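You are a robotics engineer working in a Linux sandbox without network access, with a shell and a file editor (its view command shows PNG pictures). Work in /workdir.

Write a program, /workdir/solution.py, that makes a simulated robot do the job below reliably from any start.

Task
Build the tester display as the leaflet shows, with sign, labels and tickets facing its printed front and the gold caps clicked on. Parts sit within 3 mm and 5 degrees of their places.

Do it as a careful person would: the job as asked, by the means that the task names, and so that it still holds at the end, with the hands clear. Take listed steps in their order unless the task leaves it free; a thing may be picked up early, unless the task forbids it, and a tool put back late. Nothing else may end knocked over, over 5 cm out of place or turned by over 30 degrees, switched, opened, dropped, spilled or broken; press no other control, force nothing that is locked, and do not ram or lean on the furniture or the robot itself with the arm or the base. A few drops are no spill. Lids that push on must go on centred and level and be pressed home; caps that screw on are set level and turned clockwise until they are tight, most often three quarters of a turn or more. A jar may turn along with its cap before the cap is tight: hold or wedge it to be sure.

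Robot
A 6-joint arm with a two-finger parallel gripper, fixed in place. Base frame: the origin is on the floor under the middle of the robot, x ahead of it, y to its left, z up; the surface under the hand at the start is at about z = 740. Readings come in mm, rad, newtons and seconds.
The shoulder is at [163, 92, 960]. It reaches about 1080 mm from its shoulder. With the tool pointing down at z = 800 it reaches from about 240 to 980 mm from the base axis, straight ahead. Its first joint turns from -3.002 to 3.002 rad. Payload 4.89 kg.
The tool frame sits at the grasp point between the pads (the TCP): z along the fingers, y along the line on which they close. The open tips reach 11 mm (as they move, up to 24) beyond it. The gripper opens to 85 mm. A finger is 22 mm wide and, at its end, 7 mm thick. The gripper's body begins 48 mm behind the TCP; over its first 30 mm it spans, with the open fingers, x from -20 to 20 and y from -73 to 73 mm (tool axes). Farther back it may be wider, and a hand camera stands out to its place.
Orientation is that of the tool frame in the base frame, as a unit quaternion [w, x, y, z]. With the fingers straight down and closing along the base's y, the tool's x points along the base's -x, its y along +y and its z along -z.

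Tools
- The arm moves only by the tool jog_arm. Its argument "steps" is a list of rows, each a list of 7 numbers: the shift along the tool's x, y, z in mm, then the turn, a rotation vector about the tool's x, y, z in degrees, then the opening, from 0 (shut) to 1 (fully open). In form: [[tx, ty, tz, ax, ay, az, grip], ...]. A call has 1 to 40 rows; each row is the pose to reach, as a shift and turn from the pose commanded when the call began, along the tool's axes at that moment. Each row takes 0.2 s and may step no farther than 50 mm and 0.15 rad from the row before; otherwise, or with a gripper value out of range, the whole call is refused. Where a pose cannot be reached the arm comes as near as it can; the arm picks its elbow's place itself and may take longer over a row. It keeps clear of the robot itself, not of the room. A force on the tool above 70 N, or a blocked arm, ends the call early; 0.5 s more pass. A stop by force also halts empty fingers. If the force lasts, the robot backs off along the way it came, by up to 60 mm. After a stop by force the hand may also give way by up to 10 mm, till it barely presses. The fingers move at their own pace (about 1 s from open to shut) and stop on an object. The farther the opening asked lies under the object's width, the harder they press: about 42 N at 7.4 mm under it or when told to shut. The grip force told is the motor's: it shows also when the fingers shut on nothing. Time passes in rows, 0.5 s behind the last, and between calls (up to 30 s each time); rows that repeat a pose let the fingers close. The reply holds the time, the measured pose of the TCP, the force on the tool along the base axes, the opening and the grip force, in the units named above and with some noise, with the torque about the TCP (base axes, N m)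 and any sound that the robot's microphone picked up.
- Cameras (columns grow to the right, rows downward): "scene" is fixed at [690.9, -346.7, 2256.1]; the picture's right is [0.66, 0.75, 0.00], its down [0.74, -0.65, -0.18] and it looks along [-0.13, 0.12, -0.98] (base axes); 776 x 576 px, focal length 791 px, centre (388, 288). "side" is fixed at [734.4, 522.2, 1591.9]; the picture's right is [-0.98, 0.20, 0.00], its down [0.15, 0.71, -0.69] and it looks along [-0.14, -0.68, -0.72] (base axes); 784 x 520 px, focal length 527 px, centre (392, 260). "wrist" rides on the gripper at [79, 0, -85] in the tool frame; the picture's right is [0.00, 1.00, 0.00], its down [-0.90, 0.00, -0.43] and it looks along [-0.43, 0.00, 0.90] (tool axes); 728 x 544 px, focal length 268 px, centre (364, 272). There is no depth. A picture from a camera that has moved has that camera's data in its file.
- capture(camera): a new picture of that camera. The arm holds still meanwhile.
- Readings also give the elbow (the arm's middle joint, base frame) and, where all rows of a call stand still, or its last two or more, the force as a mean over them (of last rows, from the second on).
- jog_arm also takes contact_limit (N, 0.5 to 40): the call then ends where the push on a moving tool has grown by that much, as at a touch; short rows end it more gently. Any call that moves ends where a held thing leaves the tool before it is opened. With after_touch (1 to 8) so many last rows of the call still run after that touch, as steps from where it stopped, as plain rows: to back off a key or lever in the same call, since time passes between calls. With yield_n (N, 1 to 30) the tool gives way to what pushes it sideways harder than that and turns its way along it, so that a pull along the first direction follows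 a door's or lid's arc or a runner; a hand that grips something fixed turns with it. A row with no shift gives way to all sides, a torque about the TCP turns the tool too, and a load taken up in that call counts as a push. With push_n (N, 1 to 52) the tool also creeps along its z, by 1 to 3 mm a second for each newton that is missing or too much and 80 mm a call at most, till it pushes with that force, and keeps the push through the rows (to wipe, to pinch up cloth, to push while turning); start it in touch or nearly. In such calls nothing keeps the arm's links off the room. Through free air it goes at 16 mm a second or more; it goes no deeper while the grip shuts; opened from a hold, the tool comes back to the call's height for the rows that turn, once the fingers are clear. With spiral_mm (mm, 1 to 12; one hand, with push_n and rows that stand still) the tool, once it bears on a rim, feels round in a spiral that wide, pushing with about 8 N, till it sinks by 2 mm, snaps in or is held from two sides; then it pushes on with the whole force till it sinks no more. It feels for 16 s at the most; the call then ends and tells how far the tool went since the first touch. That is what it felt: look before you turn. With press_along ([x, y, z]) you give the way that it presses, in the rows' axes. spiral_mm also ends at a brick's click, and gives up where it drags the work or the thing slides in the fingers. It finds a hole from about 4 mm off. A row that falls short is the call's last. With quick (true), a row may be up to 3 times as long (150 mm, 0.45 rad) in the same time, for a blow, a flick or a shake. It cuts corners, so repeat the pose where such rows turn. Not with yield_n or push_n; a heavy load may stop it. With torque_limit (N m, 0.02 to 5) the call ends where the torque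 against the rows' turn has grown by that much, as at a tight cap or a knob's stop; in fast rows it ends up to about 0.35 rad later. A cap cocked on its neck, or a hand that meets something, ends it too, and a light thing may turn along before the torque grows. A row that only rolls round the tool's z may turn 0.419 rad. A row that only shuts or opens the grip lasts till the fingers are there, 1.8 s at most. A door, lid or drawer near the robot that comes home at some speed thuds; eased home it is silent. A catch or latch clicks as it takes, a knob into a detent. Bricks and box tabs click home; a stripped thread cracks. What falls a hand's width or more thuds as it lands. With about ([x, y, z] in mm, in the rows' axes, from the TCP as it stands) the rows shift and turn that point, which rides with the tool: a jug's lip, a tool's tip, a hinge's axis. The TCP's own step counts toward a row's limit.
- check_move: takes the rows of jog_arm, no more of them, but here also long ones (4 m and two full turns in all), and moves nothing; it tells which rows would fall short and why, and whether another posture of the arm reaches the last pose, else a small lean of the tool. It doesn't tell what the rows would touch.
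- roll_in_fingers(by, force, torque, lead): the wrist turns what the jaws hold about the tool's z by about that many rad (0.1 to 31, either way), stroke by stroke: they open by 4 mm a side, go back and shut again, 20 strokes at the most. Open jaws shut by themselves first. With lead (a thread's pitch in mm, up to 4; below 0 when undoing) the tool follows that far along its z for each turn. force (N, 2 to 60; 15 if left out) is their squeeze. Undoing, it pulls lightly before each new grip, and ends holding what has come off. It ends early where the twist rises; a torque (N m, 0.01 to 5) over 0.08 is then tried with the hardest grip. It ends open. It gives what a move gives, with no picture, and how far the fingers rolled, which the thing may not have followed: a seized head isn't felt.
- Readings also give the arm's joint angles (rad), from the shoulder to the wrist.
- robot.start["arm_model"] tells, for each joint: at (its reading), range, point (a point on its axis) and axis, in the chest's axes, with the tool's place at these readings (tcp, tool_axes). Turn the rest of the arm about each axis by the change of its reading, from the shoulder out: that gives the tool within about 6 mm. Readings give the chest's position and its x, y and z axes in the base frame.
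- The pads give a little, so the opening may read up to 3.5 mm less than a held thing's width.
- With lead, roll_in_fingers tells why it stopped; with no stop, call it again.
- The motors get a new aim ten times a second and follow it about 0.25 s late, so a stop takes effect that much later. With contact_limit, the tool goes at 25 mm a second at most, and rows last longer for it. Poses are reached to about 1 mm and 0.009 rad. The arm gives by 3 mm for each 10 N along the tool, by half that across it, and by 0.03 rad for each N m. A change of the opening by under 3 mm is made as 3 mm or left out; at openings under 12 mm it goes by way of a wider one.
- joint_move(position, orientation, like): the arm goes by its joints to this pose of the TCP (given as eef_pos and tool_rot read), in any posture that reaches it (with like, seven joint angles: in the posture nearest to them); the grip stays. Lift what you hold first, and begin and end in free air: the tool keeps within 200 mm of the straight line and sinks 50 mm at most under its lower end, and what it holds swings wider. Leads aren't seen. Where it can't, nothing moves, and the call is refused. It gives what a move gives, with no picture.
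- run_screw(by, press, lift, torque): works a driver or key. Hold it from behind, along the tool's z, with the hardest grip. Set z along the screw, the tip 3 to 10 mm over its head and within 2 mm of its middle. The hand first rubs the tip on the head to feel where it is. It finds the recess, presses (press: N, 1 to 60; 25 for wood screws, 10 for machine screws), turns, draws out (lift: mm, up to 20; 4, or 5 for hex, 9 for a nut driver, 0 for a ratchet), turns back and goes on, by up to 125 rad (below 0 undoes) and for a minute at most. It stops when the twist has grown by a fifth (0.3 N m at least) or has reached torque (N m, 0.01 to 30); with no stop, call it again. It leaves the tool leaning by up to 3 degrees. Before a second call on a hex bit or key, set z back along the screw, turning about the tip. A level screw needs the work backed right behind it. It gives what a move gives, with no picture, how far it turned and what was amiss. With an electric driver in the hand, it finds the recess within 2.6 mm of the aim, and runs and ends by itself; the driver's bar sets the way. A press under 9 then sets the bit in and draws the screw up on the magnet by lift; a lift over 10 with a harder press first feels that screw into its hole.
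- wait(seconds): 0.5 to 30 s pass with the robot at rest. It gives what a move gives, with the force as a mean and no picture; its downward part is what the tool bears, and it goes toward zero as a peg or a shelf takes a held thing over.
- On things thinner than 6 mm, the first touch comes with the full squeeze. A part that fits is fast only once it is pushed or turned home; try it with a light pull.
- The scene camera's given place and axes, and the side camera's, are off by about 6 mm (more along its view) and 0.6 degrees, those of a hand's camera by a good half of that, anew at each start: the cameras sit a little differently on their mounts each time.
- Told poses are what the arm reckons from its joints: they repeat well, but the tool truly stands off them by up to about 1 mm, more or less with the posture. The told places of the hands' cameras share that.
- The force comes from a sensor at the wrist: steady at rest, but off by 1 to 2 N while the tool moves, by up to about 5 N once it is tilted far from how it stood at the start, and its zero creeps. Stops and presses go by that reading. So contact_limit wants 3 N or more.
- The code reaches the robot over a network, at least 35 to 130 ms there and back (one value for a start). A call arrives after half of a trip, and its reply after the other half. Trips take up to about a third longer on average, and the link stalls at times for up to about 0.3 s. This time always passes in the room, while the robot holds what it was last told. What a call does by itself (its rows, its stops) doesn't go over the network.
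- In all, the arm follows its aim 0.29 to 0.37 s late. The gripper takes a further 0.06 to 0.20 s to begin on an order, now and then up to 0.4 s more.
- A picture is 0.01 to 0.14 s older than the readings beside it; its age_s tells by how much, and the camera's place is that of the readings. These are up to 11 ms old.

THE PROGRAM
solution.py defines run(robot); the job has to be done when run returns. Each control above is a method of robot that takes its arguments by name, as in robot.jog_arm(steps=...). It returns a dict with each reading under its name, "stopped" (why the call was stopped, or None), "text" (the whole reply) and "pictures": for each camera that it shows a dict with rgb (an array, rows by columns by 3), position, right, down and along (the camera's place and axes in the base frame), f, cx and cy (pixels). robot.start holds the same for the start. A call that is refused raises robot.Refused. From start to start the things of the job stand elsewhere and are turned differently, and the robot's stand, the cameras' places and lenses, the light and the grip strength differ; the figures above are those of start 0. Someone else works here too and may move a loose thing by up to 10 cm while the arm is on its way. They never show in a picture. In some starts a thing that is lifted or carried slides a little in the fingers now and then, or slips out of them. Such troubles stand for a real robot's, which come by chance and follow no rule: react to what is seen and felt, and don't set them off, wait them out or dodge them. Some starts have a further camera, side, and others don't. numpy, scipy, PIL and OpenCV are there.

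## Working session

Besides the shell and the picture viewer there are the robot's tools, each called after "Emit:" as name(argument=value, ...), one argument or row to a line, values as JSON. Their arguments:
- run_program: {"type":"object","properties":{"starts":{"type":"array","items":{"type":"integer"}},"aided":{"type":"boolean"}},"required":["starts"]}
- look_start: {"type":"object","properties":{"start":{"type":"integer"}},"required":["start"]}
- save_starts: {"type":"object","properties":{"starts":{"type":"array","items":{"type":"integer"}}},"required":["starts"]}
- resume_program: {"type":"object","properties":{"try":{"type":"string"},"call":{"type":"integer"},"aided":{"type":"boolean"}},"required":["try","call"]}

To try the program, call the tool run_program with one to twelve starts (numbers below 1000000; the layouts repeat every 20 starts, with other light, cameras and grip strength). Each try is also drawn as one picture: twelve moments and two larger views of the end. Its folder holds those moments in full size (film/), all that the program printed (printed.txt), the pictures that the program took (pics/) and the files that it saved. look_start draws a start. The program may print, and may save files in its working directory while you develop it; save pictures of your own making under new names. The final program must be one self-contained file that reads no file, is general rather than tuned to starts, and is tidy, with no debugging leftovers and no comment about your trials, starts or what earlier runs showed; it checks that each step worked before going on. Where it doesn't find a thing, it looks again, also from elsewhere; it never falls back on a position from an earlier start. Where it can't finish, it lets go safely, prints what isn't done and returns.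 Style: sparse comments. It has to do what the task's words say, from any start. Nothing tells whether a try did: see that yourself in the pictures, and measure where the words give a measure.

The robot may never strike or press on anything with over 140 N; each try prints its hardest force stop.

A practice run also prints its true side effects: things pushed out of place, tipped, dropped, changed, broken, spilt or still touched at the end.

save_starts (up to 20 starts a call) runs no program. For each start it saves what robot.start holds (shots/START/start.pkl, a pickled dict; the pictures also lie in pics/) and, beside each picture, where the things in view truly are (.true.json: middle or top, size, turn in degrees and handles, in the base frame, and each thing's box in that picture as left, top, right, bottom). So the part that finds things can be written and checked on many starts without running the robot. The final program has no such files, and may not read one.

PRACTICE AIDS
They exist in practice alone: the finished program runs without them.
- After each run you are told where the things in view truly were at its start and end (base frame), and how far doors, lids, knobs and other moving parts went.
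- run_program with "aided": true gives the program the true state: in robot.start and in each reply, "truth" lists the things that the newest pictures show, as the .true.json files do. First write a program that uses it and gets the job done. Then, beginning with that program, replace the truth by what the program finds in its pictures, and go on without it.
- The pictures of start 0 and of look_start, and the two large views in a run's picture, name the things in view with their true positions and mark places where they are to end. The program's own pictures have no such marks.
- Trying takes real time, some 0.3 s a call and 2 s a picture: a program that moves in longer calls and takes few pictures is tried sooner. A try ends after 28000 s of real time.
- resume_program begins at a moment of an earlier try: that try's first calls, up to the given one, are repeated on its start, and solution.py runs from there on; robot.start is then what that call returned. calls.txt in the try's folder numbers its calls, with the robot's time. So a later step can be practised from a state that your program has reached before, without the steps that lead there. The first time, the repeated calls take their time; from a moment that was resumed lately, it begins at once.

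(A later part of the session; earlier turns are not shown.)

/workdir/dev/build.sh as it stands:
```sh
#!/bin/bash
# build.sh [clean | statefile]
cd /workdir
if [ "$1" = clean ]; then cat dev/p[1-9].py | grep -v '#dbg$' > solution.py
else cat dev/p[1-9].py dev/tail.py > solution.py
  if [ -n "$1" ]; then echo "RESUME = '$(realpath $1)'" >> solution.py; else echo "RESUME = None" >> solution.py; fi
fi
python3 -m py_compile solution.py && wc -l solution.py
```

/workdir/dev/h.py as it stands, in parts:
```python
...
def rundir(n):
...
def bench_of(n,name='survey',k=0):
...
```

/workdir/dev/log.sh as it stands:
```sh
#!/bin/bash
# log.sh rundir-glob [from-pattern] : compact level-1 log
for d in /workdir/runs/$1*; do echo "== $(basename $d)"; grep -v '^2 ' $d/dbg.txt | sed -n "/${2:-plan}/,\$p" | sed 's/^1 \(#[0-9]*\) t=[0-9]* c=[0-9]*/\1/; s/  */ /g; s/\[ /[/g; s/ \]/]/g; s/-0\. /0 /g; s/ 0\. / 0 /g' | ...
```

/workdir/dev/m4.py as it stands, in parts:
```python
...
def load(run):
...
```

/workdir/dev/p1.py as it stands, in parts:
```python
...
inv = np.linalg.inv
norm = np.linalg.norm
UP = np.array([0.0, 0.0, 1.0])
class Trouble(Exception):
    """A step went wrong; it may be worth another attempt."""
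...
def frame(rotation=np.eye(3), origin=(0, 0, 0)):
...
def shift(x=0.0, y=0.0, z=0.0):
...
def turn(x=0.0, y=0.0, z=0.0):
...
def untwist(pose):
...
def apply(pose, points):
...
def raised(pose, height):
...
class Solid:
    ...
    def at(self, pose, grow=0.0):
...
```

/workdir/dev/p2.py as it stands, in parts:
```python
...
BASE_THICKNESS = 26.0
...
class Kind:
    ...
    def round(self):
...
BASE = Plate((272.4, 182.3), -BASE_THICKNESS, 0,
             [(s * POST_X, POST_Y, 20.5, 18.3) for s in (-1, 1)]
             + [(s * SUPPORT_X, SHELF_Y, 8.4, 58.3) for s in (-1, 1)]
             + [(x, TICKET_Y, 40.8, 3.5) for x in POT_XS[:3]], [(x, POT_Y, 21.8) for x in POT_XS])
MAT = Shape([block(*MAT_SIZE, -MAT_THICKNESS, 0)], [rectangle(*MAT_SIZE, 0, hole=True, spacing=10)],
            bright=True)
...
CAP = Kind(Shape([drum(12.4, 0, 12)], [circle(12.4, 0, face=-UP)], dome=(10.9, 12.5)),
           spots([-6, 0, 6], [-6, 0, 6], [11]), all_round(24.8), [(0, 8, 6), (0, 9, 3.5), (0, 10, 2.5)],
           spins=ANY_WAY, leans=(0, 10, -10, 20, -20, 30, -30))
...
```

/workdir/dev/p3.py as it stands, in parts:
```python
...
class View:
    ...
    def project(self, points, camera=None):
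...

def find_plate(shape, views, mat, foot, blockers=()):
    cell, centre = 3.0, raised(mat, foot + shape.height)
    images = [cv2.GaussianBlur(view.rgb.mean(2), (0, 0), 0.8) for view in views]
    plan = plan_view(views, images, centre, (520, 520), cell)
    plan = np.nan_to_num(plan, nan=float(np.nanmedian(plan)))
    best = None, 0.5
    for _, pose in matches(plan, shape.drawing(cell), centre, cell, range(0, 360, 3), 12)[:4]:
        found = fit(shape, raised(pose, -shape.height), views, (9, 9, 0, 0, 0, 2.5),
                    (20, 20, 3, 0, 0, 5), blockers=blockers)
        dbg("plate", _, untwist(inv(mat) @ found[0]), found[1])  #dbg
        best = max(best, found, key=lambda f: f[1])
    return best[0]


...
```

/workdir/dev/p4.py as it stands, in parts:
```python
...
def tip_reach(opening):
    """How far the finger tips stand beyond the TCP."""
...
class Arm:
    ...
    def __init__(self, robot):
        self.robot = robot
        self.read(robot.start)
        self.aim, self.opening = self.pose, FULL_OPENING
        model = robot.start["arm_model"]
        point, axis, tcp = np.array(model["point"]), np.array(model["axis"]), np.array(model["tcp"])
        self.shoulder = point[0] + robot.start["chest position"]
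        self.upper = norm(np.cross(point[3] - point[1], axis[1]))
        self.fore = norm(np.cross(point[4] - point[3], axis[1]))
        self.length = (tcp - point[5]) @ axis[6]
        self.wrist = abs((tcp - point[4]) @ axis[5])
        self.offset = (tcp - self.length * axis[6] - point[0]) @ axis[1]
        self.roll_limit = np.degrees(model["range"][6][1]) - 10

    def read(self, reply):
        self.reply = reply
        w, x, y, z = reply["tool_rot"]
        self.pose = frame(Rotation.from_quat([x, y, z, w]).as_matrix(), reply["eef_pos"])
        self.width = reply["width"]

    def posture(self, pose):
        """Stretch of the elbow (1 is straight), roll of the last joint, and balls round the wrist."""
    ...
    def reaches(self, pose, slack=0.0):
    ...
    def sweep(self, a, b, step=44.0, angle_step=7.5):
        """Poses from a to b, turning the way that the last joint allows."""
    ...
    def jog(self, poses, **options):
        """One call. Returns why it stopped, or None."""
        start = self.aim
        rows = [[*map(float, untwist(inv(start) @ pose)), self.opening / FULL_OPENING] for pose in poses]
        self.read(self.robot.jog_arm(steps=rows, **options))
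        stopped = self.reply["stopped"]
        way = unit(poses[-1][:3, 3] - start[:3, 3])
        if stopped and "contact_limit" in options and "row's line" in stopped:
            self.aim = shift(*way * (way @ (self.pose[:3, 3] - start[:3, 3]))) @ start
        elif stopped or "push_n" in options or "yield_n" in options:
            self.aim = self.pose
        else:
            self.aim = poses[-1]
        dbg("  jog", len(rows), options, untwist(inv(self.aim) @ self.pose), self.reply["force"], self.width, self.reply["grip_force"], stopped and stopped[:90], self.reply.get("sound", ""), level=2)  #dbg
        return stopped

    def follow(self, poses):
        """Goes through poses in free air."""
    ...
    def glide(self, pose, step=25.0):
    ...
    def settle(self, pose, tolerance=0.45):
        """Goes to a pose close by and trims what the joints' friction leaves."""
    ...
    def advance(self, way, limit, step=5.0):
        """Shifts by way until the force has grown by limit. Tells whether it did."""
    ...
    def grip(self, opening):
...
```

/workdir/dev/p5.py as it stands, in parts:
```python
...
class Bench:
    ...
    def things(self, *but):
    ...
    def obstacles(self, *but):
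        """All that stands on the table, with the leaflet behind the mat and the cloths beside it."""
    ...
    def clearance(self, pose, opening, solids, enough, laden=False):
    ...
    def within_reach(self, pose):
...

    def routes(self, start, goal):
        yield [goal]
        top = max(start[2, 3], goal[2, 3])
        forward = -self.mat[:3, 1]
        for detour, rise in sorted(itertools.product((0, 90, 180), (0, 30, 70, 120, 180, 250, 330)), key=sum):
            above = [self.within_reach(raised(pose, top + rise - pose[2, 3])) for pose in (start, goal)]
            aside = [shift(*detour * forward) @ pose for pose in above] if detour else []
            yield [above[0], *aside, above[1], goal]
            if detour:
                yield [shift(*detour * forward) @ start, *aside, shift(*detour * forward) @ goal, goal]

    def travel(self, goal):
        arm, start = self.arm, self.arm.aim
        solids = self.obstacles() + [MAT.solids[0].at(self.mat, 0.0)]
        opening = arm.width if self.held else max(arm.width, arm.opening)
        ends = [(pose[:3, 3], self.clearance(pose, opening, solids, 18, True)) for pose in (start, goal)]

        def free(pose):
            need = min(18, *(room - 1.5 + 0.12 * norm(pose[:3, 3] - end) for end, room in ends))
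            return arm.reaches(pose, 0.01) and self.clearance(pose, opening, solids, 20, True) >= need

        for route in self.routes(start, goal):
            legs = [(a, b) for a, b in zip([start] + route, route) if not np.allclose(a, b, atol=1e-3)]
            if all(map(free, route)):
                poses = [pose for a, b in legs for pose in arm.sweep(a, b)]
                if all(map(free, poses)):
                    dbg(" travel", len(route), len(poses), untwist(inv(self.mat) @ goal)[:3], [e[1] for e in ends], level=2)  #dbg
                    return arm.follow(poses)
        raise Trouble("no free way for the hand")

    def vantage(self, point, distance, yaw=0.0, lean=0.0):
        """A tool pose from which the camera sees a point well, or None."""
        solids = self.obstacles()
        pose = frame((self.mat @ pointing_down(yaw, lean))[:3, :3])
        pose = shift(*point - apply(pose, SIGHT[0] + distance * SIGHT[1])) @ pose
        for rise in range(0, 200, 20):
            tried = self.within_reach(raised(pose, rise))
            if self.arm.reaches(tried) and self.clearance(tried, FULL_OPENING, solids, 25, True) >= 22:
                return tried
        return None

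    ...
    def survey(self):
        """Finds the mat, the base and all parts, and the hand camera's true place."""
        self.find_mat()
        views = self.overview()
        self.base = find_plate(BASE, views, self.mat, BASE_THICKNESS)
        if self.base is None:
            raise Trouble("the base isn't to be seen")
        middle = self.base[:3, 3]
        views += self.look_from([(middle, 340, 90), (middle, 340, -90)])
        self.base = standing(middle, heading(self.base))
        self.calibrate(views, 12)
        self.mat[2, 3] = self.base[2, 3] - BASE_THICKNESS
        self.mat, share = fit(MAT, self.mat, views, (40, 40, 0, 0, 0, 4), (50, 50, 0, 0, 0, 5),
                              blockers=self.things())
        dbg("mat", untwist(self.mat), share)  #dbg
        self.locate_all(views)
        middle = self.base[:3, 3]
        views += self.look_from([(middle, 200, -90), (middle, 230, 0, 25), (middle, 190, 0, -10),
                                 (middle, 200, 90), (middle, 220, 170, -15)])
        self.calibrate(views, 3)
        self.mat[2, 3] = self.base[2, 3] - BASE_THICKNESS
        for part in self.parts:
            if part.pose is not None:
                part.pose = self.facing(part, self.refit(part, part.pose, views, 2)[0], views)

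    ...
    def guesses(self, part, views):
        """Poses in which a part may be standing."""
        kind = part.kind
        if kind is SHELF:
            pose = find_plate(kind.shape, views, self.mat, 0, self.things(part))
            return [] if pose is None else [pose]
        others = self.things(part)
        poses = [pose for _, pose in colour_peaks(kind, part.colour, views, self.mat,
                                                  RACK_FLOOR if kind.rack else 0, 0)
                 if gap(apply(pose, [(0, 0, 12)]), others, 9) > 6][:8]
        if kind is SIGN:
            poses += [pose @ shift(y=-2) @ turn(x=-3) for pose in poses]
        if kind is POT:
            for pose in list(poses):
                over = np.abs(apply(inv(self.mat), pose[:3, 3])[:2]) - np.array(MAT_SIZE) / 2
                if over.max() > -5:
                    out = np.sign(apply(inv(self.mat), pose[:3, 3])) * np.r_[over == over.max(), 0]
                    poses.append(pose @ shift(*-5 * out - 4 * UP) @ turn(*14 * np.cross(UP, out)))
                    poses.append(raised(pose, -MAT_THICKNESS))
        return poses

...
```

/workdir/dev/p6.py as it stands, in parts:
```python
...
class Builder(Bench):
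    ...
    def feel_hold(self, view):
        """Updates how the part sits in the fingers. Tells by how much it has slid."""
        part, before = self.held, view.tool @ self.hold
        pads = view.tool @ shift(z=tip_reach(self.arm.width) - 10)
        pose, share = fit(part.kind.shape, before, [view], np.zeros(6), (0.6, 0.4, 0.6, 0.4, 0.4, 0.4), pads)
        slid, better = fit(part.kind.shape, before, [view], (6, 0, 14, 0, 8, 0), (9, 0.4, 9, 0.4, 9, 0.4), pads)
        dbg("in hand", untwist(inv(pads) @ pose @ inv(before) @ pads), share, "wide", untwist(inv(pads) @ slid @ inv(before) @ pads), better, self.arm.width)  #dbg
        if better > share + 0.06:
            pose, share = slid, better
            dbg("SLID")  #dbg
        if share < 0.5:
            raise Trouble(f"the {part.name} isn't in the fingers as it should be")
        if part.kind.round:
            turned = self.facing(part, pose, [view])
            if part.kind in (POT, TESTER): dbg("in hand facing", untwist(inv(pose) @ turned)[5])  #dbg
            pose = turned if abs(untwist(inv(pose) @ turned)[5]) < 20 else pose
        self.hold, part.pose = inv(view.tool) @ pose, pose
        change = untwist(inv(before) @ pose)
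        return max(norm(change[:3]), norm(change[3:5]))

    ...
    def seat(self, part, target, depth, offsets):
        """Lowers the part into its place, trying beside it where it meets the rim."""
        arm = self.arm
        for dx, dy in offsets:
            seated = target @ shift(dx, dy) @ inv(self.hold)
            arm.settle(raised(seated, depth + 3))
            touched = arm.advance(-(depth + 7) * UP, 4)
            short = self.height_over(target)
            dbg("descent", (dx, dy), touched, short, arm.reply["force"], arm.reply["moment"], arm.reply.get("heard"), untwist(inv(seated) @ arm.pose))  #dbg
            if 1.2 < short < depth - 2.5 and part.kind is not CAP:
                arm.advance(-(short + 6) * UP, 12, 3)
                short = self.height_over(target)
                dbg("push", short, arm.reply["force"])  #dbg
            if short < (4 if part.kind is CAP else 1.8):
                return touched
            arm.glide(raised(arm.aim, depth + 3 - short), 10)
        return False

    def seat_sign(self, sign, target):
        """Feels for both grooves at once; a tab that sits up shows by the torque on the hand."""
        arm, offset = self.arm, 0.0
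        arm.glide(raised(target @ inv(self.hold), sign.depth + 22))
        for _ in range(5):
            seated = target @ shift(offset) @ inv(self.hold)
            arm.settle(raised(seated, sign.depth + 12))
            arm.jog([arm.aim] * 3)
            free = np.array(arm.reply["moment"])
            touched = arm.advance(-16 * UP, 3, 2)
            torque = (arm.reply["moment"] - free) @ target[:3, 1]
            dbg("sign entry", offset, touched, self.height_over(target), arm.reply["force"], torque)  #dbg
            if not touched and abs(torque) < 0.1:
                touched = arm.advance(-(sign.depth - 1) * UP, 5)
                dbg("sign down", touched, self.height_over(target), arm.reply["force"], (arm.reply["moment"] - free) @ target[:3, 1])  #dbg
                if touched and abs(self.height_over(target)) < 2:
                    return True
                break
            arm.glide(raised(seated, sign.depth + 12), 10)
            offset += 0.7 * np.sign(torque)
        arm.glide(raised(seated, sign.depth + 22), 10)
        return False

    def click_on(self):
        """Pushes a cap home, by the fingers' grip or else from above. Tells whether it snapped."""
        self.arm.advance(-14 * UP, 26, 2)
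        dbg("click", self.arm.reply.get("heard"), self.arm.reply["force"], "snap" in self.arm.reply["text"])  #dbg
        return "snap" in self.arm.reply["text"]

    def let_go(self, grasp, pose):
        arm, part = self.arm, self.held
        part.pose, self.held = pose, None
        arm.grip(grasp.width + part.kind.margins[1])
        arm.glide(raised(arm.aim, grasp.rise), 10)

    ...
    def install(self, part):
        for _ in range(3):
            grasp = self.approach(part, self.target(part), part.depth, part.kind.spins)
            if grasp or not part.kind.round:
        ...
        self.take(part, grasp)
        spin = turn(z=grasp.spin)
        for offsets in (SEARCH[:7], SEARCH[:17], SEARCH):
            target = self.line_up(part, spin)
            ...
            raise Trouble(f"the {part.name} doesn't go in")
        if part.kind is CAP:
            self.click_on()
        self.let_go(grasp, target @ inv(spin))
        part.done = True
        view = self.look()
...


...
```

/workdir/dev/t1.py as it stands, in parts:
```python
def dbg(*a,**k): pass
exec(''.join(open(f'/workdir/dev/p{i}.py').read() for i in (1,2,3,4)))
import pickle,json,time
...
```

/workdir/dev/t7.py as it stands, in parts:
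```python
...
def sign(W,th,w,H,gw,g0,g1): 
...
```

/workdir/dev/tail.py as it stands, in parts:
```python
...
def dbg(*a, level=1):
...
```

```bash
cd /workdir && cat > /tmp/a.py <<'E'
exec(open('dev/h.py').read())
for run in ('14/3','14/6'):
  b=bench_of(run,'before_left_support')
  for f in sorted(glob.glob(rundir(run)+'/truth/*.pkl'))[14:]:
    T=pickle.load(open(f,'rb'))
    o=[]
    for t in T:
        if t['name'] in('grooved post','header sign'):
            c=apply(inv(b.base),t['centre'])
            if abs(c[0])<120: o.append((t['name'][-4:],c,t.get('yaw')))
    if o: print(f[-8:-4],*[f'{n}{c}' for n,c,y in o])
print(T[0])
E
python3 /tmp/a.py; W=150 dev/log.sh 014_start6 | grep -v "hover\|groove\|gripped\| base"
```

```text
0044 post[-107.72   70.25  126.62]
0046 post[-107.72   71.66  129.62]
0048 post[-107.01   69.54  129.62]
0053 post[-107.01   70.96   91.62]
0056 post[-107.01   70.96   90.62]
0065 post[-107.01   70.96   90.62] post[107.24  70.2  125.62]
0073 post[-107.01   70.96   90.62] post[107.95  70.91  90.62]
0078 post[-107.01   70.96   90.62] post[107.95  70.91  90.62]
0080 post[-107.01   70.96   90.62] post[107.95  70.91  90.62]
0090 post[-107.01   70.96   90.62] post[107.95  70.91  90.62] sign[ -0.96  10.12 263.62]
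0098 post[-108.43   70.96   91.62] post[107.95  70.91  90.62] sign[ -2.36  70.93 175.62]
0102 post[-108.43   70.96   91.62] post[107.95  70.91  90.62] sign[ -2.36  70.93 175.62]
0110 post[-108.43   70.96   91.62] post[107.95  70.91  90.62] sign[ -2.36  70.93 175.62]
0118 post[-108.43   70.96   91.62] post[107.95  70.91  91.62] sign[ -0.95  70.93 175.62]
0121 post[-108.43   70.96   91.62] post[107.95  70.91  91.62] sign[ -0.95  70.93 175.62]
0134 post[-108.43   70.96   91.62] post[107.95  70.91  91.62] sign[ -1.65  71.64 175.62]
0143 post[-107.72   71.66   91.62] post[107.95  70.91  90.62] sign[ -0.95  70.93 175.62]
0147 post[-107.72   71.66   91.62] post[107.95  70.91  90.62] sign[ -0.95  70.93 175.62]
0158 post[-107.72   71.66   91.62] post[107.95  70.91  90.62] sign[ -0.95  70.93 175.62]
0159 post[-107.72   71.66   91.62] post[107.95  70.91  90.62] sign[ -0.95  70.93 175.62]
0041 post[-107.62   70.2   127.53]
0049 post[-106.91   70.91   90.53]
0052 post[-106.91   70.91   90.53]
0063 post[106.64  70.95 125.53] post[-106.91   70.91   90.53]
0082 post[107.34  70.24  90.53] post[-106.91   70.91   90.53]
0086 post[107.34  70.24  90.53] post[-106.91   70.91   90.53]
0088 post[107.34  70.24  90.53] post[-106.91   70.91   90.53]
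0100 post[107.34  70.24  90.53] post[-106.91   70.91   90.53] sign[  0.58  12.95 265.53]
0110 post[108.05  70.95  91.53] post[-106.91   70.91   90.53] sign[  1.28  70.22 175.53]
0115 post[108.05  70.95  91.53] post[-106.91   70.91   90.53] sign[  1.28  70.22 175.53]
0125 post[108.05  70.95  91.53] post[-106.91   70.91   90.53] sign[  1.28  70.22 175.53]
0131 post[107.34  70.24  90.53] post[-106.91   70.91   90.53] sign[  0.57  70.93 175.53]
0135 post[107.34  70.24  90.53] post[-106.91   70.91   90.53] sign[  0.57  70.93 175.53]
0145 post[107.34  70.24  90.53] post[-106.91   70.91   90.53] sign[  0.57  70.93 175.53]
0154 post[107.34  70.24  90.53] post[-106.91   70.91   90.53] sign[ -0.84  70.93 175.53]
0158 post[107.34  70.24  90.53] post[-106.91   70.91   90.53] sign[ -0.84  70.93 175.53]
0165 post[107.34  70.24  90.53] post[-106.91   70.91   90.53] sign[ -0.84  70.93 175.53]
0170 post[107.34  70.24  90.53] post[-106.91   70.91   90.53] sign[ -0.84  70.93 175.53]
0173 post[107.34  70.24  90.53] post[-106.91   70.91   90.53] sign[ -0.84  70.93 175.53]
0181 post[107.34  70.24  90.53] post[-106.91   70.91   90.53] sign[ -0.84  70.93 175.53]
0182 post[107.34  70.24  90.53] post[-106.91   70.91   90.53] sign[ -0.84  70.93 175.53]
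{'name': 'shelf support', 'centre': [892.0, -213.0, 800.0], 'size': [8.0, 58.0, 86.0], 'yaw': -135.0, 'tilt': 0, 'foot_top_z': [757.0, 843.0]}
== 014_start6
#30 plan left post [0 30 0 0] 3.75
#41 in hand [-0.48 0.34 -0.35 0.14 -0.03 -0.07] 0.93 wide [-0.8 0.36 -0.06 0.15 0.09 -0.06] 0.90 19.90
#46 descent [0.00 0.00] True 0.26 [0.00 0.30 0.30] [-0.02 -0.05 0.03] None [-0.94 -0.06 0.24 -0.04 -0.05 -0.11]
#49 SEEN left post [0.3 0.52 -0.44 -0.29 0.03 0.03] 0.89
#50 plan right post [90 40 0 0] 13.17
#63 in hand [-0.2 0.25 -0.31 -0.13 0.01 0.16] 0.96 wide [-0.5 0.24 0.88 -0.03 2.61 0.1] 0.83 18.10
#65 descent [0.00 0.00] True 18.24 [-1.30 -0.90 -1.40] [0.04 -0.06 0.04] None [-11.58 0.22 -14.09 -0.01 0.01 0.21]
#70 descent [0.80 0.00] True 17.95 [0.10 -1.60 -0.90] [0.09 0.08 -0.08] None [-11.67 -0.49 -13.62 -0.13 -0.06 0.21]
#76 descent [0.40 0.69] True 17.95 [-0.90 -2.20 -1.10] [0.13 -0.06 -0.04] None [-11.26 -0.36 -13.97 -0.13 -0.06 0.21]
#79 descent [-0.40 0.69] True -0.22 [-1.20 -1.50 -0.60] [-0.06 0.08 0.02] None [-0.21 0.34 0.51 0.03 -0.38 0.26]
#82 SEEN right post [-0.02 0.21 0.02 0.03 -0.04 0.45] 0.94
#83 plan sign [-90 -35 25 0] 12.70
#100 in hand [0.03 0.22 -0.01 -0.2 0.01 0.03] 0.77 wide [0.6 0.2 -1.5 -0.2 -1.9 0.05] 0.79 2.90
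#100 host left post [0.24 0.41 -0.52 0.01 0.05 -0.29] 0.96
#100 host right post [-0.02 0.21 0.02 0.03 -0.04 0.45] 0.00
#106 sign entry 0.00 False 56.29 [-1.60 -0.20 0.30] -0.01
#107 sign down True -0.23 [-0.70 1.40 0.10] -0.12
#110 SEEN sign [0.78 0.44 -0.65 -0.01 0.02 0.2] 1.00
#111 plan left cap [70 20 0 0] 4.23
#125 in hand [-0.23 0.24 0.07 -0.02 -0.01 -0.] 0.69 wide [-1.5 0.24 2.19 -0.03 1.87 0.] 0.85 24.90
#125 SLID
#125 host left post [0.21 0.3 -0.61 -0.01 -0.12 -0.07] 0.83
#127 descent [0.00 0.00] True 0.72 [0.10 0.00 0.40] [0.02 0.00 0.03] None [-0.25 0.39 -0.69 0.26 0.04 -0.09]
#128 click snap [-0.30 1.40 21.20] True
#131 SEEN left cap [-0.52 0.29 -0.46 -0.01 0 0.] 0.80
#132 plan right cap [-80 0 0 0] 0.93
#145 in hand [-0.34 0.19 0.11 0 -0.04 -0.] 0.85 wide [-0.99 0.22 0.87 -0.01 0.29 -0.] 0.85 24.30
#145 host right post [-0.03 0.29 0 0.06 0.03 0.45] 0.82
#150 descent [0.00 0.00] True 0.85 [-1.10 -0.20 -0.40] [0.05 -0.16 0.00] None [0.36 0.26 -0.84 -0.15 -0.3 0.22]
#151 click None [-1.00 -0.10 23.30] False
#154 SEEN right cap [-0.46 0.49 0.35 -0.05 -0.01 0.] 0.90
#155 plan left support [0 15 0 0] 2.00
#165 in hand [0.16 0.25 0.07 0.09 0.07 -0.02] 0.82 wide [1.13 0.19 -1.44 0.05 -0.79 -0.02] 0.77 8.00
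#167 descent [0.00 0.00] True 0.08 [0.40 -0.20 0.30] [0.01 0.01 0.03] None [-0.33 -0.12 0 0.06 0.11 0.03]
#170 SEEN left support [0.4 0.38 0.08 0.06 -0.16 -0.2] 0.97
#171 plan right support [0 15 0 0] 1.89
#180 TROUBLE no free way for the hand 8.00
```

```bash
cd /workdir && python3 - <<'E'
def sub(f,a,b,n=1):
    s=open(f).read(); assert s.count(a)>=1,(f,a); open(f,'w').write(s.replace(a,b) if n==0 else s.replace(a,b,n))
p3,p4,p5,p6=(f'dev/p{i}.py' for i in (3,4,5,6))
sub(p3,"def find_plate(shape, views, mat, foot, blockers=()):","def find_plate(shape, views, mat, foot, enough, blockers=()):")
sub(p3,"best = None, 0.5","best = None, enough")
sub(p5,"find_plate(BASE, views, self.mat, BASE_THICKNESS)","find_plate(BASE, views, self.mat, BASE_THICKNESS, 0.25)")
sub(p5,"find_plate(kind.shape, views, self.mat, 0, self.things(part))","find_plate(kind.shape, views, self.mat, 0, 0.5, self.things(part))")
s=open(p5).read()
i,j=s.index("    def routes("),s.index("    def vantage(")
s=s[:i]+'''    def routes(self, start, goal):
        """Ways from start to goal, the shortest first: over the top, and leaving or coming from the front."""
        yield [goal]
        top = max(start[2, 3], goal[2, 3])
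        forward = -self.mat[:3, 1]
        options = itertools.product((0, 30, 70, 120, 180, 250, 330), (0, 50, 150), (0, 50, 150))
        for rise, out, back in sorted(options, key=sum):
            ends = shift(*out * forward) @ start, shift(*back * forward) @ goal
            above = [self.within_reach(raised(pose, top + rise - pose[2, 3])) for pose in ends]
            yield [ends[0], *above, ends[1], goal]

    def travel(self, goal):
        arm, start = self.arm, self.arm.aim
        solids = self.obstacles() + [MAT.solids[0].at(self.mat)]
        opening = arm.width if self.held else max(arm.width, arm.opening)
        ends = [(pose[:3, 3], self.clearance(pose, opening, solids, 18, True)) for pose in (start, goal)]
        rooms = {}

        def free(pose, widening):
            key = pose.round(2).tobytes()
            if key not in rooms:
                rooms[key] = self.clearance(pose, opening, solids, 20, True) if arm.reaches(pose, 0.01) else -99
            return rooms[key] >= min(18, *(room - 1.5 + widening * norm(pose[:3, 3] - end) for end, room in ends))

        for widening in (0.12, 0.04, 0.0):
            for route in self.routes(start, goal):
                if all(free(pose, widening) for pose in route):
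                    poses = [pose for a, b in zip([start] + route, route)
                             if not np.allclose(a, b, atol=1e-3) for pose in arm.sweep(a, b)]
                    if all(free(pose, widening) for pose in poses):
                        dbg(" travel", widening, len(poses), untwist(inv(self.mat) @ goal)[:3], [e[1] for e in ends], level=2)  #dbg
                        return arm.follow(poses)
        raise Trouble("no free way for the hand")

'''+s[j:]
open(p5,'w').write(s)
sub(p6,'''        if better > share + 0.06:
''','''        core = part.kind.shape.skin
        jump = norm(view.project(apply(slid, core)) - view.project(apply(pose, core)), axis=1).max()
        dbg("  jump", jump, level=2)  #dbg
        if better > share + (0.06 if jump > 5 else 0.25):
''')
sub(p6,'''            touched = arm.advance(-(depth + 7) * UP, 4)''','''            touched = arm.advance(-(depth + 10) * UP, 4)''')
s=open(p6).read()
i,j=s.index("    def click_on("),s.index("    def let_go(")
s=s[:i]+'''    def press_cap(self, cap, grasp):
        """Presses a cap home from above with the shut finger tips."""
        arm = self.arm
        arm.grip(0)
        tool = frame(arm.aim[:3, :3])
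        edge = np.sign(tool[2, 0].round(2)) * -9
        on_top = shift(*apply(cap.pose, CAP.shape.height * UP) - apply(tool, (edge, 0, tip_reach(0)))) @ tool
        for extra in (0, 4):
            arm.settle(raised(on_top, 6))
            arm.advance(-24 * UP, 40, 2)
            dbg("top press", arm.reply.get("heard"), arm.reply["force"], untwist(inv(on_top) @ arm.pose))  #dbg
            if extra and not arm.snapped:
                arm.jog([arm.aim] * 12, push_n=50, press_along=list(-arm.aim[2, :3]))
                dbg("top press more", arm.reply.get("heard"), arm.reply["force"], untwist(inv(on_top) @ arm.pose))  #dbg
            arm.glide(raised(on_top, 12), 10)
            if arm.snapped:
                return
        raise Trouble(f"the {cap.name} doesn't click")

'''+s[j:]
open(p6,'w').write(s)
sub(p6,'''        if part.kind is CAP:
            self.click_on()
        self.let_go(grasp, target @ inv(spin))
''','''        if part.kind is CAP and not self.arm.snapped:
            self.arm.advance(-14 * UP, 24, 2)
            dbg("click", self.arm.reply.get("heard"), self.arm.reply["force"])  #dbg
        self.let_go(grasp, target @ inv(spin))
        if part.kind is CAP and not self.arm.snapped:
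            self.press_cap(part, grasp)
''')
sub(p6,'''        spin = turn(z=grasp.spin)
        for offsets''','''        spin, self.arm.snapped = turn(z=grasp.spin), False
        for offsets''')
sub(p4,'''        self.width = reply["width"]
''','''        self.width = reply["width"]
        self.snapped |= "snap" in str(reply.get("heard"))
''')
sub(p4,'''        self.robot = robot
''','''        self.robot, self.snapped = robot, False
''')
sub(p4,'self.reply.get("sound", "")','self.reply.get("heard", "")')
sub(p6,'''                touched = arm.advance(-(sign.depth - 1) * UP, 5)
''','''                seated = self.base @ sign.place @ inv(self.hold)
                touched = arm.advance(raised(seated, -5)[:3, 3] - arm.aim[:3, 3], 5)
''')
E
dev/build.sh; grep -h "heard" runs/014_start6/texts.txt | head; grep -h "stopped" runs/014_start6/texts.txt | head -2
```

```text
1547 solution.py
heard: snap
stopped in row 5: the force on the tool changed by as much as was asked; the commanded pose now lies on the row's line, as far along as the tool got
stopped in row 3: the force on the tool changed by as much as was asked; the commanded pose now lies on the row's line, as far along as the tool got
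```

Emit:
run_program(
  starts=[0,1,2,3,4,5,7,8],
  aided=true,
)

```text
start 0: the program ran to its end; ended at 441 s after 231 calls; force stops 0; side effects: tester jar blue broken; tester jar blue is still touched; picture: runs/015_start0/film.png
truly, at the start (base frame, mm): shelf support middle [786.0, 143.0, 796.0], turned -135.0 degrees; grooved post middle [853.0, 76.0, 862.0], turned -135.0 degrees; shelf support middle [744.0, 100.0, 796.0], turned -135.0 degrees; grooved post middle [811.0, 33.0, 862.0], turned -135.0 degrees; display shelf middle [491.0, -184.0, 758.0], turned -134.0 degrees; header sign middle [873.0, -78.0, 797.0], turned -135.0 degrees; pink tester middle [419.0, -522.0, 793.0], turned -127.0 degrees; teal tester middle [511.0, -430.0, 793.0], turned -147.0 degrees; orange tester middle [373.0, -568.0, 793.0], turned -120.0 degrees; purple tester middle [465.0, -476.0, 793.0], turned -141.0 degrees; green cream pot middle [299.0, -414.0, 767.0], turned 32.0 degrees; green name ticket middle [267.0, -327.0, 767.0], turned -135.0 degrees; blue cream pot middle [444.0, -594.0, 762.0], turned 81.0 degrees; blue name ticket middle [214.0, -380.0, 767.0], turned -135.0 degrees; brown cream pot middle [359.0, -474.0, 767.0], turned 76.0 degrees; brown name ticket middle [320.0, -274.0, 767.0], turned -135.0 degrees
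truly, at the end (base frame, mm): shelf support middle [715.0, -178.0, 800.0], turned -135.0 degrees; grooved post middle [592.0, -373.0, 866.0], turned 45.0 degrees; shelf support middle [767.0, -8.0, 778.0], turned -138.0 degrees; grooved post middle [744.0, -221.0, 866.0], turned -135.0 degrees; display shelf middle [491.0, -184.0, 758.0], turned -134.0 degrees; header sign middle [667.0, -297.0, 951.0], turned -135.0 degrees; pink tester middle [419.0, -522.0, 793.0], turned -127.0 degrees; teal tester middle [511.0, -430.0, 793.0], turned -147.0 degrees; orange tester middle [373.0, -568.0, 793.0], turned -120.0 degrees; purple tester middle [465.0, -476.0, 793.0], turned -141.0 degrees; green cream pot middle [657.0, -150.0, 789.0], turned -132.0 degrees; green name ticket middle [267.0, -327.0, 767.0], turned -135.0 degrees; blue cream pot middle [611.0, -195.0, 809.0], turned -134.0 degrees; blue name ticket middle [214.0, -380.0, 767.0], turned -135.0 degrees; brown cream pot middle [359.0, -474.0, 767.0], turned 76.0 degrees; brown name ticket middle [320.0, -274.0, 767.0], turned -135.0 degrees
right support a move stopped (stopped in row 9: the held thing left the tool; the co
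blue pot the blue pot isn't in the fingers as it should be

start 1: the program ran to its end; ended at 893 s after 595 calls; force stops 0; side effects: tester jar blue broken; picture: runs/015_start1/film.png
truly, at the start (base frame, mm): shelf support middle [822.0, 107.0, 796.0], turned -135.0 degrees; grooved post middle [889.0, 40.0, 862.0], turned -135.0 degrees; shelf support middle [779.0, 65.0, 796.0], turned -135.0 degrees; grooved post middle [846.0, -2.0, 862.0], turned -135.0 degrees; display shelf middle [532.0, -161.0, 758.0], turned -134.0 degrees; header sign middle [908.0, -113.0, 797.0], turned -135.0 degrees; pink tester middle [454.0, -557.0, 793.0], turned -127.0 degrees; teal tester middle [527.0, -466.0, 793.0], turned -61.0 degrees; orange tester middle [408.0, -603.0, 793.0], turned -120.0 degrees; purple tester middle [500.0, -511.0, 793.0], turned -141.0 degrees; green cream pot middle [389.0, -499.0, 767.0], turned -149.0 degrees; green name ticket middle [302.0, -363.0, 767.0], turned -135.0 degrees; blue cream pot middle [551.0, -555.0, 763.0], turned 62.0 degrees; blue name ticket middle [249.0, -416.0, 767.0], turned -135.0 degrees; brown cream pot middle [447.0, -420.0, 767.0], turned -64.0 degrees; brown name ticket middle [355.0, -310.0, 767.0], turned -135.0 degrees
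truly, at the end (base frame, mm): shelf support middle [751.0, -214.0, 800.0], turned -135.0 degrees; grooved post middle [627.0, -409.0, 866.0], turned 45.0 degrees; shelf support middle [584.0, -380.0, 800.0], turned -135.0 degrees; grooved post middle [779.0, -257.0, 866.0], turned -135.0 degrees; display shelf middle [668.0, -297.0, 832.0], turned -135.0 degrees; header sign middle [703.0, -332.0, 951.0], turned -135.0 degrees; pink tester middle [725.0, -240.0, 873.0], turned -134.0 degrees; teal tester middle [687.0, -279.0, 873.0], turned -136.0 degrees; orange tester middle [649.0, -316.0, 873.0], turned -134.0 degrees; purple tester middle [610.0, -354.0, 873.0], turned -136.0 degrees; green cream pot middle [693.0, -185.0, 785.0], turned 44.0 degrees; green name ticket middle [666.0, -159.0, 781.0], turned -135.0 degrees; blue cream pot middle [551.0, -556.0, 763.0], turned 61.0 degrees; blue name ticket middle [620.0, -205.0, 781.0], turned -135.0 degrees; brown cream pot middle [601.0, -276.0, 789.0], turned -141.0 degrees; brown name ticket middle [574.0, -249.0, 781.0], turned -135.0 degrees
blue pot the fingers missed the blue pot
blue pot the fingers missed the blue pot
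blue pot the fingers missed the blue pot

start 2: the program ran to its end; ended at 268 s after 140 calls; force stops 0; side effects: display sign is still touched; picture: runs/015_start2/film.png
truly, at the start (base frame, mm): shelf support middle [786.0, 72.0, 796.0], turned -135.0 degrees; grooved post middle [853.0, 5.0, 862.0], turned -135.0 degrees; shelf support middle [744.0, 30.0, 796.0], turned -135.0 degrees; grooved post middle [811.0, -37.0, 862.0], turned -135.0 degrees; display shelf middle [455.0, -230.0, 758.0], turned 31.0 degrees; header sign middle [873.0, -149.0, 797.0], turned -135.0 degrees; pink tester middle [428.0, -610.0, 793.0], turned -83.0 degrees; teal tester middle [519.0, -518.0, 793.0], turned -36.0 degrees; orange tester middle [373.0, -639.0, 793.0], turned -120.0 degrees; purple tester middle [465.0, -547.0, 793.0], turned -141.0 degrees; green cream pot middle [327.0, -550.0, 767.0], turned -128.0 degrees; green name ticket middle [267.0, -398.0, 767.0], turned -135.0 degrees; blue cream pot middle [436.0, -441.0, 767.0], turned -131.0 degrees; blue name ticket middle [214.0, -451.0, 767.0], turned -135.0 degrees; brown cream pot middle [284.0, -478.0, 767.0], turned 180.0 degrees; brown name ticket middle [320.0, -345.0, 767.0], turned -135.0 degrees
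truly, at the end (base frame, mm): shelf support middle [786.0, 72.0, 796.0], turned -135.0 degrees; grooved post middle [591.0, -443.0, 866.0], turned 45.0 degrees; shelf support middle [744.0, 30.0, 796.0], turned -135.0 degrees; grooved post middle [743.0, -292.0, 866.0], turned -135.0 degrees; display shelf middle [455.0, -230.0, 758.0], turned 31.0 degrees; header sign middle [668.0, -367.0, 1030.0], turned -135.0 degrees; pink tester middle [428.0, -610.0, 793.0], turned -83.0 degrees; teal tester middle [519.0, -518.0, 793.0], turned -37.0 degrees; orange tester middle [373.0, -639.0, 793.0], turned -120.0 degrees; purple tester middle [465.0, -547.0, 793.0], turned -141.0 degrees; green cream pot middle [327.0, -550.0, 767.0], turned -128.0 degrees; green name ticket middle [267.0, -398.0, 767.0], turned -135.0 degrees; blue cream pot middle [436.0, -441.0, 767.0], turned -131.0 degrees; blue name ticket middle [214.0, -451.0, 767.0], turned -135.0 degrees; brown cream pot middle [284.0, -478.0, 767.0], turned 180.0 degrees; brown name ticket middle [320.0, -345.0, 767.0], turned -135.0 degrees
sign the sign doesn't go in

start 3: the program ran to its end; ended at 908 s after 560 calls; force stops 0; side effects: none; picture: runs/015_start3/film.png
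truly, at the start (base frame, mm): shelf support middle [786.0, 72.0, 796.0], turned -135.0 degrees; grooved post middle [853.0, 5.0, 862.0], turned -135.0 degrees; shelf support middle [744.0, 30.0, 796.0], turned -135.0 degrees; grooved post middle [811.0, -38.0, 862.0], turned -135.0 degrees; display shelf middle [518.0, -218.0, 758.0], turned -137.0 degrees; header sign middle [873.0, -149.0, 797.0], turned -135.0 degrees; pink tester middle [418.0, -593.0, 793.0], turned -127.0 degrees; teal tester middle [522.0, -515.0, 793.0], turned 70.0 degrees; orange tester middle [373.0, -639.0, 793.0], turned -120.0 degrees; purple tester middle [464.0, -547.0, 793.0], turned -141.0 degrees; green cream pot middle [327.0, -550.0, 767.0], turned -128.0 degrees; green name ticket middle [266.0, -398.0, 767.0], turned -135.0 degrees; blue cream pot middle [370.0, -366.0, 767.0], turned 128.0 degrees; blue name ticket middle [213.0, -451.0, 767.0], turned -135.0 degrees; brown cream pot middle [408.0, -513.0, 767.0], turned 145.0 degrees; brown name ticket middle [320.0, -345.0, 767.0], turned -135.0 degrees
truly, at the end (base frame, mm): shelf support middle [715.0, -249.0, 800.0], turned -135.0 degrees; grooved post middle [743.0, -292.0, 866.0], turned -135.0 degrees; shelf support middle [549.0, -416.0, 800.0], turned -135.0 degrees; grooved post middle [591.0, -444.0, 866.0], turned 45.0 degrees; display shelf middle [632.0, -333.0, 832.0], turned -135.0 degrees; header sign middle [667.0, -367.0, 951.0], turned -135.0 degrees; pink tester middle [689.0, -276.0, 873.0], turned -135.0 degrees; teal tester middle [651.0, -313.0, 873.0], turned -136.0 degrees; orange tester middle [613.0, -351.0, 873.0], turned -134.0 degrees; purple tester middle [575.0, -390.0, 873.0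], turned -136.0 degrees; green cream pot middle [327.0, -550.0, 767.0], turned -128.0 degrees; green name ticket middle [630.0, -194.0, 781.0], turned -135.0 degrees; blue cream pot middle [610.0, -266.0, 785.0], turned -135.0 degrees; blue name ticket middle [213.0, -451.0, 767.0], turned -135.0 degrees; brown cream pot middle [566.0, -312.0, 785.0], turned -135.0 degrees; brown name ticket middle [540.0, -286.0, 781.0], turned -135.0 degrees
green pot the green pot doesn't stand still
green pot the green pot doesn't stand still
green pot the green pot doesn't stand still
blue ticket the hand can't get at the blue ticket
blue ticket the hand can't get at the blue ticket
blue ticket the hand can't get at the blue ticket

start 4: the program ran to its end; ended at 1059 s after 707 calls; force stops 0; side effects: tester jar blue is still touched; picture: runs/015_start4/film.png
truly, at the start (base frame, mm): shelf support middle [892.0, -34.0, 796.0], turned -135.0 degrees; grooved post middle [960.0, -101.0, 862.0], turned -135.0 degrees; shelf support middle [850.0, -77.0, 796.0], turned -135.0 degrees; grooved post middle [917.0, -144.0, 862.0], turned -135.0 degrees; display shelf middle [621.0, -285.0, 758.0], turned -129.0 degrees; header sign middle [979.0, -255.0, 797.0], turned -135.0 degrees; pink tester middle [525.0, -699.0, 793.0], turned -127.0 degrees; teal tester middle [600.0, -608.0, 793.0], turned -101.0 degrees; orange tester middle [479.0, -745.0, 793.0], turned -120.0 degrees; purple tester middle [570.0, -653.0, 793.0], turned -141.0 degrees; green cream pot middle [433.0, -656.0, 767.0], turned -128.0 degrees; green name ticket middle [373.0, -504.0, 767.0], turned -135.0 degrees; blue cream pot middle [665.0, -651.0, 763.0], turned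 -78.0 degrees; blue name ticket middle [319.0, -557.0, 767.0], turned -135.0 degrees; brown cream pot middle [489.0, -600.0, 767.0], turned -129.0 degrees; brown name ticket middle [426.0, -451.0, 767.0], turned -135.0 degrees
truly, at the end (base frame, mm): shelf support middle [822.0, -355.0, 800.0], turned -135.0 degrees; grooved post middle [697.0, -550.0, 866.0], turned 45.0 degrees; shelf support middle [655.0, -522.0, 800.0], turned -135.0 degrees; grooved post middle [850.0, -398.0, 866.0], turned -135.0 degrees; display shelf middle [738.0, -439.0, 832.0], turned -135.0 degrees; header sign middle [774.0, -474.0, 951.0], turned -135.0 degrees; pink tester middle [796.0, -382.0, 873.0], turned -136.0 degrees; teal tester middle [758.0, -420.0, 873.0], turned -136.0 degrees; orange tester middle [720.0, -458.0, 873.0], turned -134.0 degrees; purple tester middle [681.0, -497.0, 873.0], turned -135.0 degrees; green cream pot middle [433.0, -656.0, 767.0], turned -128.0 degrees; green name ticket middle [373.0, -504.0, 767.0], turned -135.0 degrees; blue cream pot middle [709.0, -368.0, 800.0], turned -139.0 degrees; blue name ticket middle [319.0, -557.0, 767.0], turned -135.0 degrees; brown cream pot middle [489.0, -600.0, 767.0], turned -129.0 degrees; brown name ticket middle [426.0, -451.0, 767.0], turned -135.0 degrees
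left cap the left cap isn't where it was
green pot the green pot doesn't stand still
green pot the green pot doesn't stand still
green pot the green pot doesn't stand still
blue pot the blue pot doesn't go in

start 5: the program ran to its end; ended at 961 s after 595 calls; force stops 0; side effects: none; picture: runs/015_start5/film.png
truly, at the start (base frame, mm): shelf support middle [822.0, -34.0, 796.0], turned -135.0 degrees; grooved post middle [889.0, -101.0, 862.0], turned -135.0 degrees; shelf support middle [779.0, -76.0, 796.0], turned -135.0 degrees; grooved post middle [846.0, -144.0, 862.0], turned -135.0 degrees; display shelf middle [532.0, -303.0, 758.0], turned -133.0 degrees; header sign middle [908.0, -255.0, 797.0], turned -135.0 degrees; pink tester middle [454.0, -699.0, 793.0], turned -127.0 degrees; teal tester middle [558.0, -617.0, 793.0], turned -64.0 degrees; orange tester middle [408.0, -745.0, 793.0], turned -120.0 degrees; purple tester middle [500.0, -653.0, 793.0], turned -141.0 degrees; green cream pot middle [362.0, -656.0, 767.0], turned -128.0 degrees; green name ticket middle [302.0, -504.0, 767.0], turned -135.0 degrees; blue cream pot middle [434.0, -501.0, 767.0], turned -141.0 degrees; blue name ticket middle [249.0, -557.0, 767.0], turned -135.0 degrees; brown cream pot middle [429.0, -623.0, 767.0], turned -85.0 degrees; brown name ticket middle [355.0, -451.0, 767.0], turned -135.0 degrees
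truly, at the end (base frame, mm): shelf support middle [751.0, -356.0, 800.0], turned -135.0 degrees; grooved post middle [779.0, -398.0, 866.0], turned -135.0 degrees; shelf support middle [584.0, -522.0, 800.0], turned -135.0 degrees; grooved post middle [627.0, -550.0, 866.0], turned 45.0 degrees; display shelf middle [668.0, -439.0, 832.0], turned -135.0 degrees; header sign middle [702.0, -474.0, 951.0], turned -135.0 degrees; pink tester middle [726.0, -382.0, 873.0], turned -136.0 degrees; teal tester middle [688.0, -420.0, 873.0], turned -136.0 degrees; orange tester middle [650.0, -458.0, 873.0], turned -133.0 degrees; purple tester middle [611.0, -497.0, 873.0], turned -136.0 degrees; green cream pot middle [362.0, -656.0, 767.0], turned -128.0 degrees; green name ticket middle [664.0, -300.0, 781.0], turned -135.0 degrees; blue cream pot middle [434.0, -501.0, 767.0], turned -141.0 degrees; blue name ticket middle [620.0, -346.0, 781.0], turned -135.0 degrees; brown cream pot middle [601.0, -417.0, 789.0], turned -132.0 degrees; brown name ticket middle [575.0, -391.0, 781.0], turned -135.0 degrees
green pot the green pot doesn't stand still
green pot the green pot doesn't stand still
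green pot the green pot doesn't stand still
blue pot the blue pot doesn't stand still
blue pot the blue pot doesn't stand still
blue pot the blue pot doesn't stand still

start 7: the program ran to its end; ended at 753 s after 446 calls; force stops 0; side effects: tester jar blue broken; picture: runs/015_start7/film.png
truly, at the start (base frame, mm): shelf support middle [822.0, 107.0, 796.0], turned -135.0 degrees; grooved post middle [889.0, 40.0, 862.0], turned -135.0 degrees; shelf support middle [779.0, 65.0, 796.0], turned -135.0 degrees; grooved post middle [846.0, -2.0, 862.0], turned -135.0 degrees; display shelf middle [467.0, -172.0, 758.0], turned -129.0 degrees; header sign middle [908.0, -113.0, 797.0], turned -135.0 degrees; pink tester middle [454.0, -557.0, 793.0], turned -127.0 degrees; teal tester middle [525.0, -468.0, 793.0], turned 140.0 degrees; orange tester middle [408.0, -603.0, 793.0], turned -120.0 degrees; purple tester middle [500.0, -511.0, 793.0], turned -141.0 degrees; green cream pot middle [399.0, -501.0, 767.0], turned 81.0 degrees; green name ticket middle [302.0, -363.0, 767.0], turned -135.0 degrees; blue cream pot middle [486.0, -426.0, 767.0], turned -67.0 degrees; blue name ticket middle [249.0, -416.0, 767.0], turned -135.0 degrees; brown cream pot middle [339.0, -422.0, 767.0], turned -93.0 degrees; brown name ticket middle [355.0, -310.0, 767.0], turned -135.0 degrees
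truly, at the end (base frame, mm): shelf support middle [746.0, -160.0, 769.0], turned -135.0 degrees; grooved post middle [627.0, -408.0, 866.0], turned 45.0 degrees; shelf support middle [751.0, -214.0, 800.0], turned -135.0 degrees; grooved post middle [779.0, -256.0, 866.0], turned -134.0 degrees; display shelf middle [467.0, -172.0, 758.0], turned -129.0 degrees; header sign middle [703.0, -332.0, 951.0], turned -135.0 degrees; pink tester middle [454.0, -557.0, 793.0], turned -127.0 degrees; teal tester middle [525.0, -468.0, 793.0], turned 140.0 degrees; orange tester middle [408.0, -603.0, 793.0], turned -120.0 degrees; purple tester middle [500.0, -511.0, 793.0], turned -141.0 degrees; green cream pot middle [693.0, -185.0, 785.0], turned -133.0 degrees; green name ticket middle [666.0, -159.0, 785.0], turned -135.0 degrees; blue cream pot middle [487.0, -424.0, 767.0], turned -68.0 degrees; blue name ticket middle [620.0, -205.0, 781.0], turned -135.0 degrees; brown cream pot middle [601.0, -276.0, 789.0], turned -134.0 degrees; brown name ticket middle [574.0, -249.0, 781.0], turned -135.0 degrees
right support a move stopped (stopped in row 14: the held thing left the tool; the c
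blue pot the fingers missed the blue pot
blue pot the fingers missed the blue pot
blue pot the fingers missed the blue pot

start 8: the program ran to its end; ended at 289 s after 150 calls; force stops 0; side effects: display sign is still touched; picture: runs/015_start8/film.png
truly, at the start (base frame, mm): shelf support middle [963.0, 107.0, 796.0], turned -135.0 degrees; grooved post middle [1030.0, 40.0, 862.0], turned -135.0 degrees; shelf support middle [921.0, 65.0, 796.0], turned -135.0 degrees; grooved post middle [988.0, -2.0, 862.0], turned -135.0 degrees; display shelf middle [661.0, -190.0, 758.0], turned -144.0 degrees; header sign middle [1049.0, -114.0, 797.0], turned -135.0 degrees; pink tester middle [595.0, -557.0, 793.0], turned -127.0 degrees; teal tester middle [687.0, -465.0, 793.0], turned -147.0 degrees; orange tester middle [534.0, -602.0, 793.0], turned -154.0 degrees; purple tester middle [641.0, -511.0, 793.0], turned -141.0 degrees; green cream pot middle [470.0, -424.0, 767.0], turned -124.0 degrees; green name ticket middle [443.0, -363.0, 767.0], turned -135.0 degrees; blue cream pot middle [410.0, -478.0, 767.0], turned -104.0 degrees; blue name ticket middle [390.0, -416.0, 767.0], turned -135.0 degrees; brown cream pot middle [579.0, -421.0, 767.0], turned -33.0 degrees; brown name ticket middle [496.0, -310.0, 767.0], turned -135.0 degrees
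truly, at the end (base frame, mm): shelf support middle [963.0, 107.0, 796.0], turned -135.0 degrees; grooved post middle [769.0, -409.0, 866.0], turned 45.0 degrees; shelf support middle [921.0, 65.0, 796.0], turned -135.0 degrees; grooved post middle [920.0, -256.0, 866.0], turned -135.0 degrees; display shelf middle [661.0, -190.0, 758.0], turned -144.0 degrees; header sign middle [841.0, -334.0, 1037.0], turned -135.0 degrees; pink tester middle [595.0, -557.0, 793.0], turned -127.0 degrees; teal tester middle [687.0, -465.0, 793.0], turned -147.0 degrees; orange tester middle [534.0, -602.0, 793.0], turned -154.0 degrees; purple tester middle [641.0, -511.0, 793.0], turned -141.0 degrees; green cream pot middle [470.0, -424.0, 767.0], turned -124.0 degrees; green name ticket middle [443.0, -363.0, 767.0], turned -135.0 degrees; blue cream pot middle [410.0, -478.0, 767.0], turned -104.0 degrees; blue name ticket middle [390.0, -416.0, 767.0], turned -135.0 degrees; brown cream pot middle [579.0, -421.0, 767.0], turned -33.0 degrees; brown name ticket middle [496.0, -310.0, 767.0], turned -135.0 degrees
sign the sign doesn't go in
```

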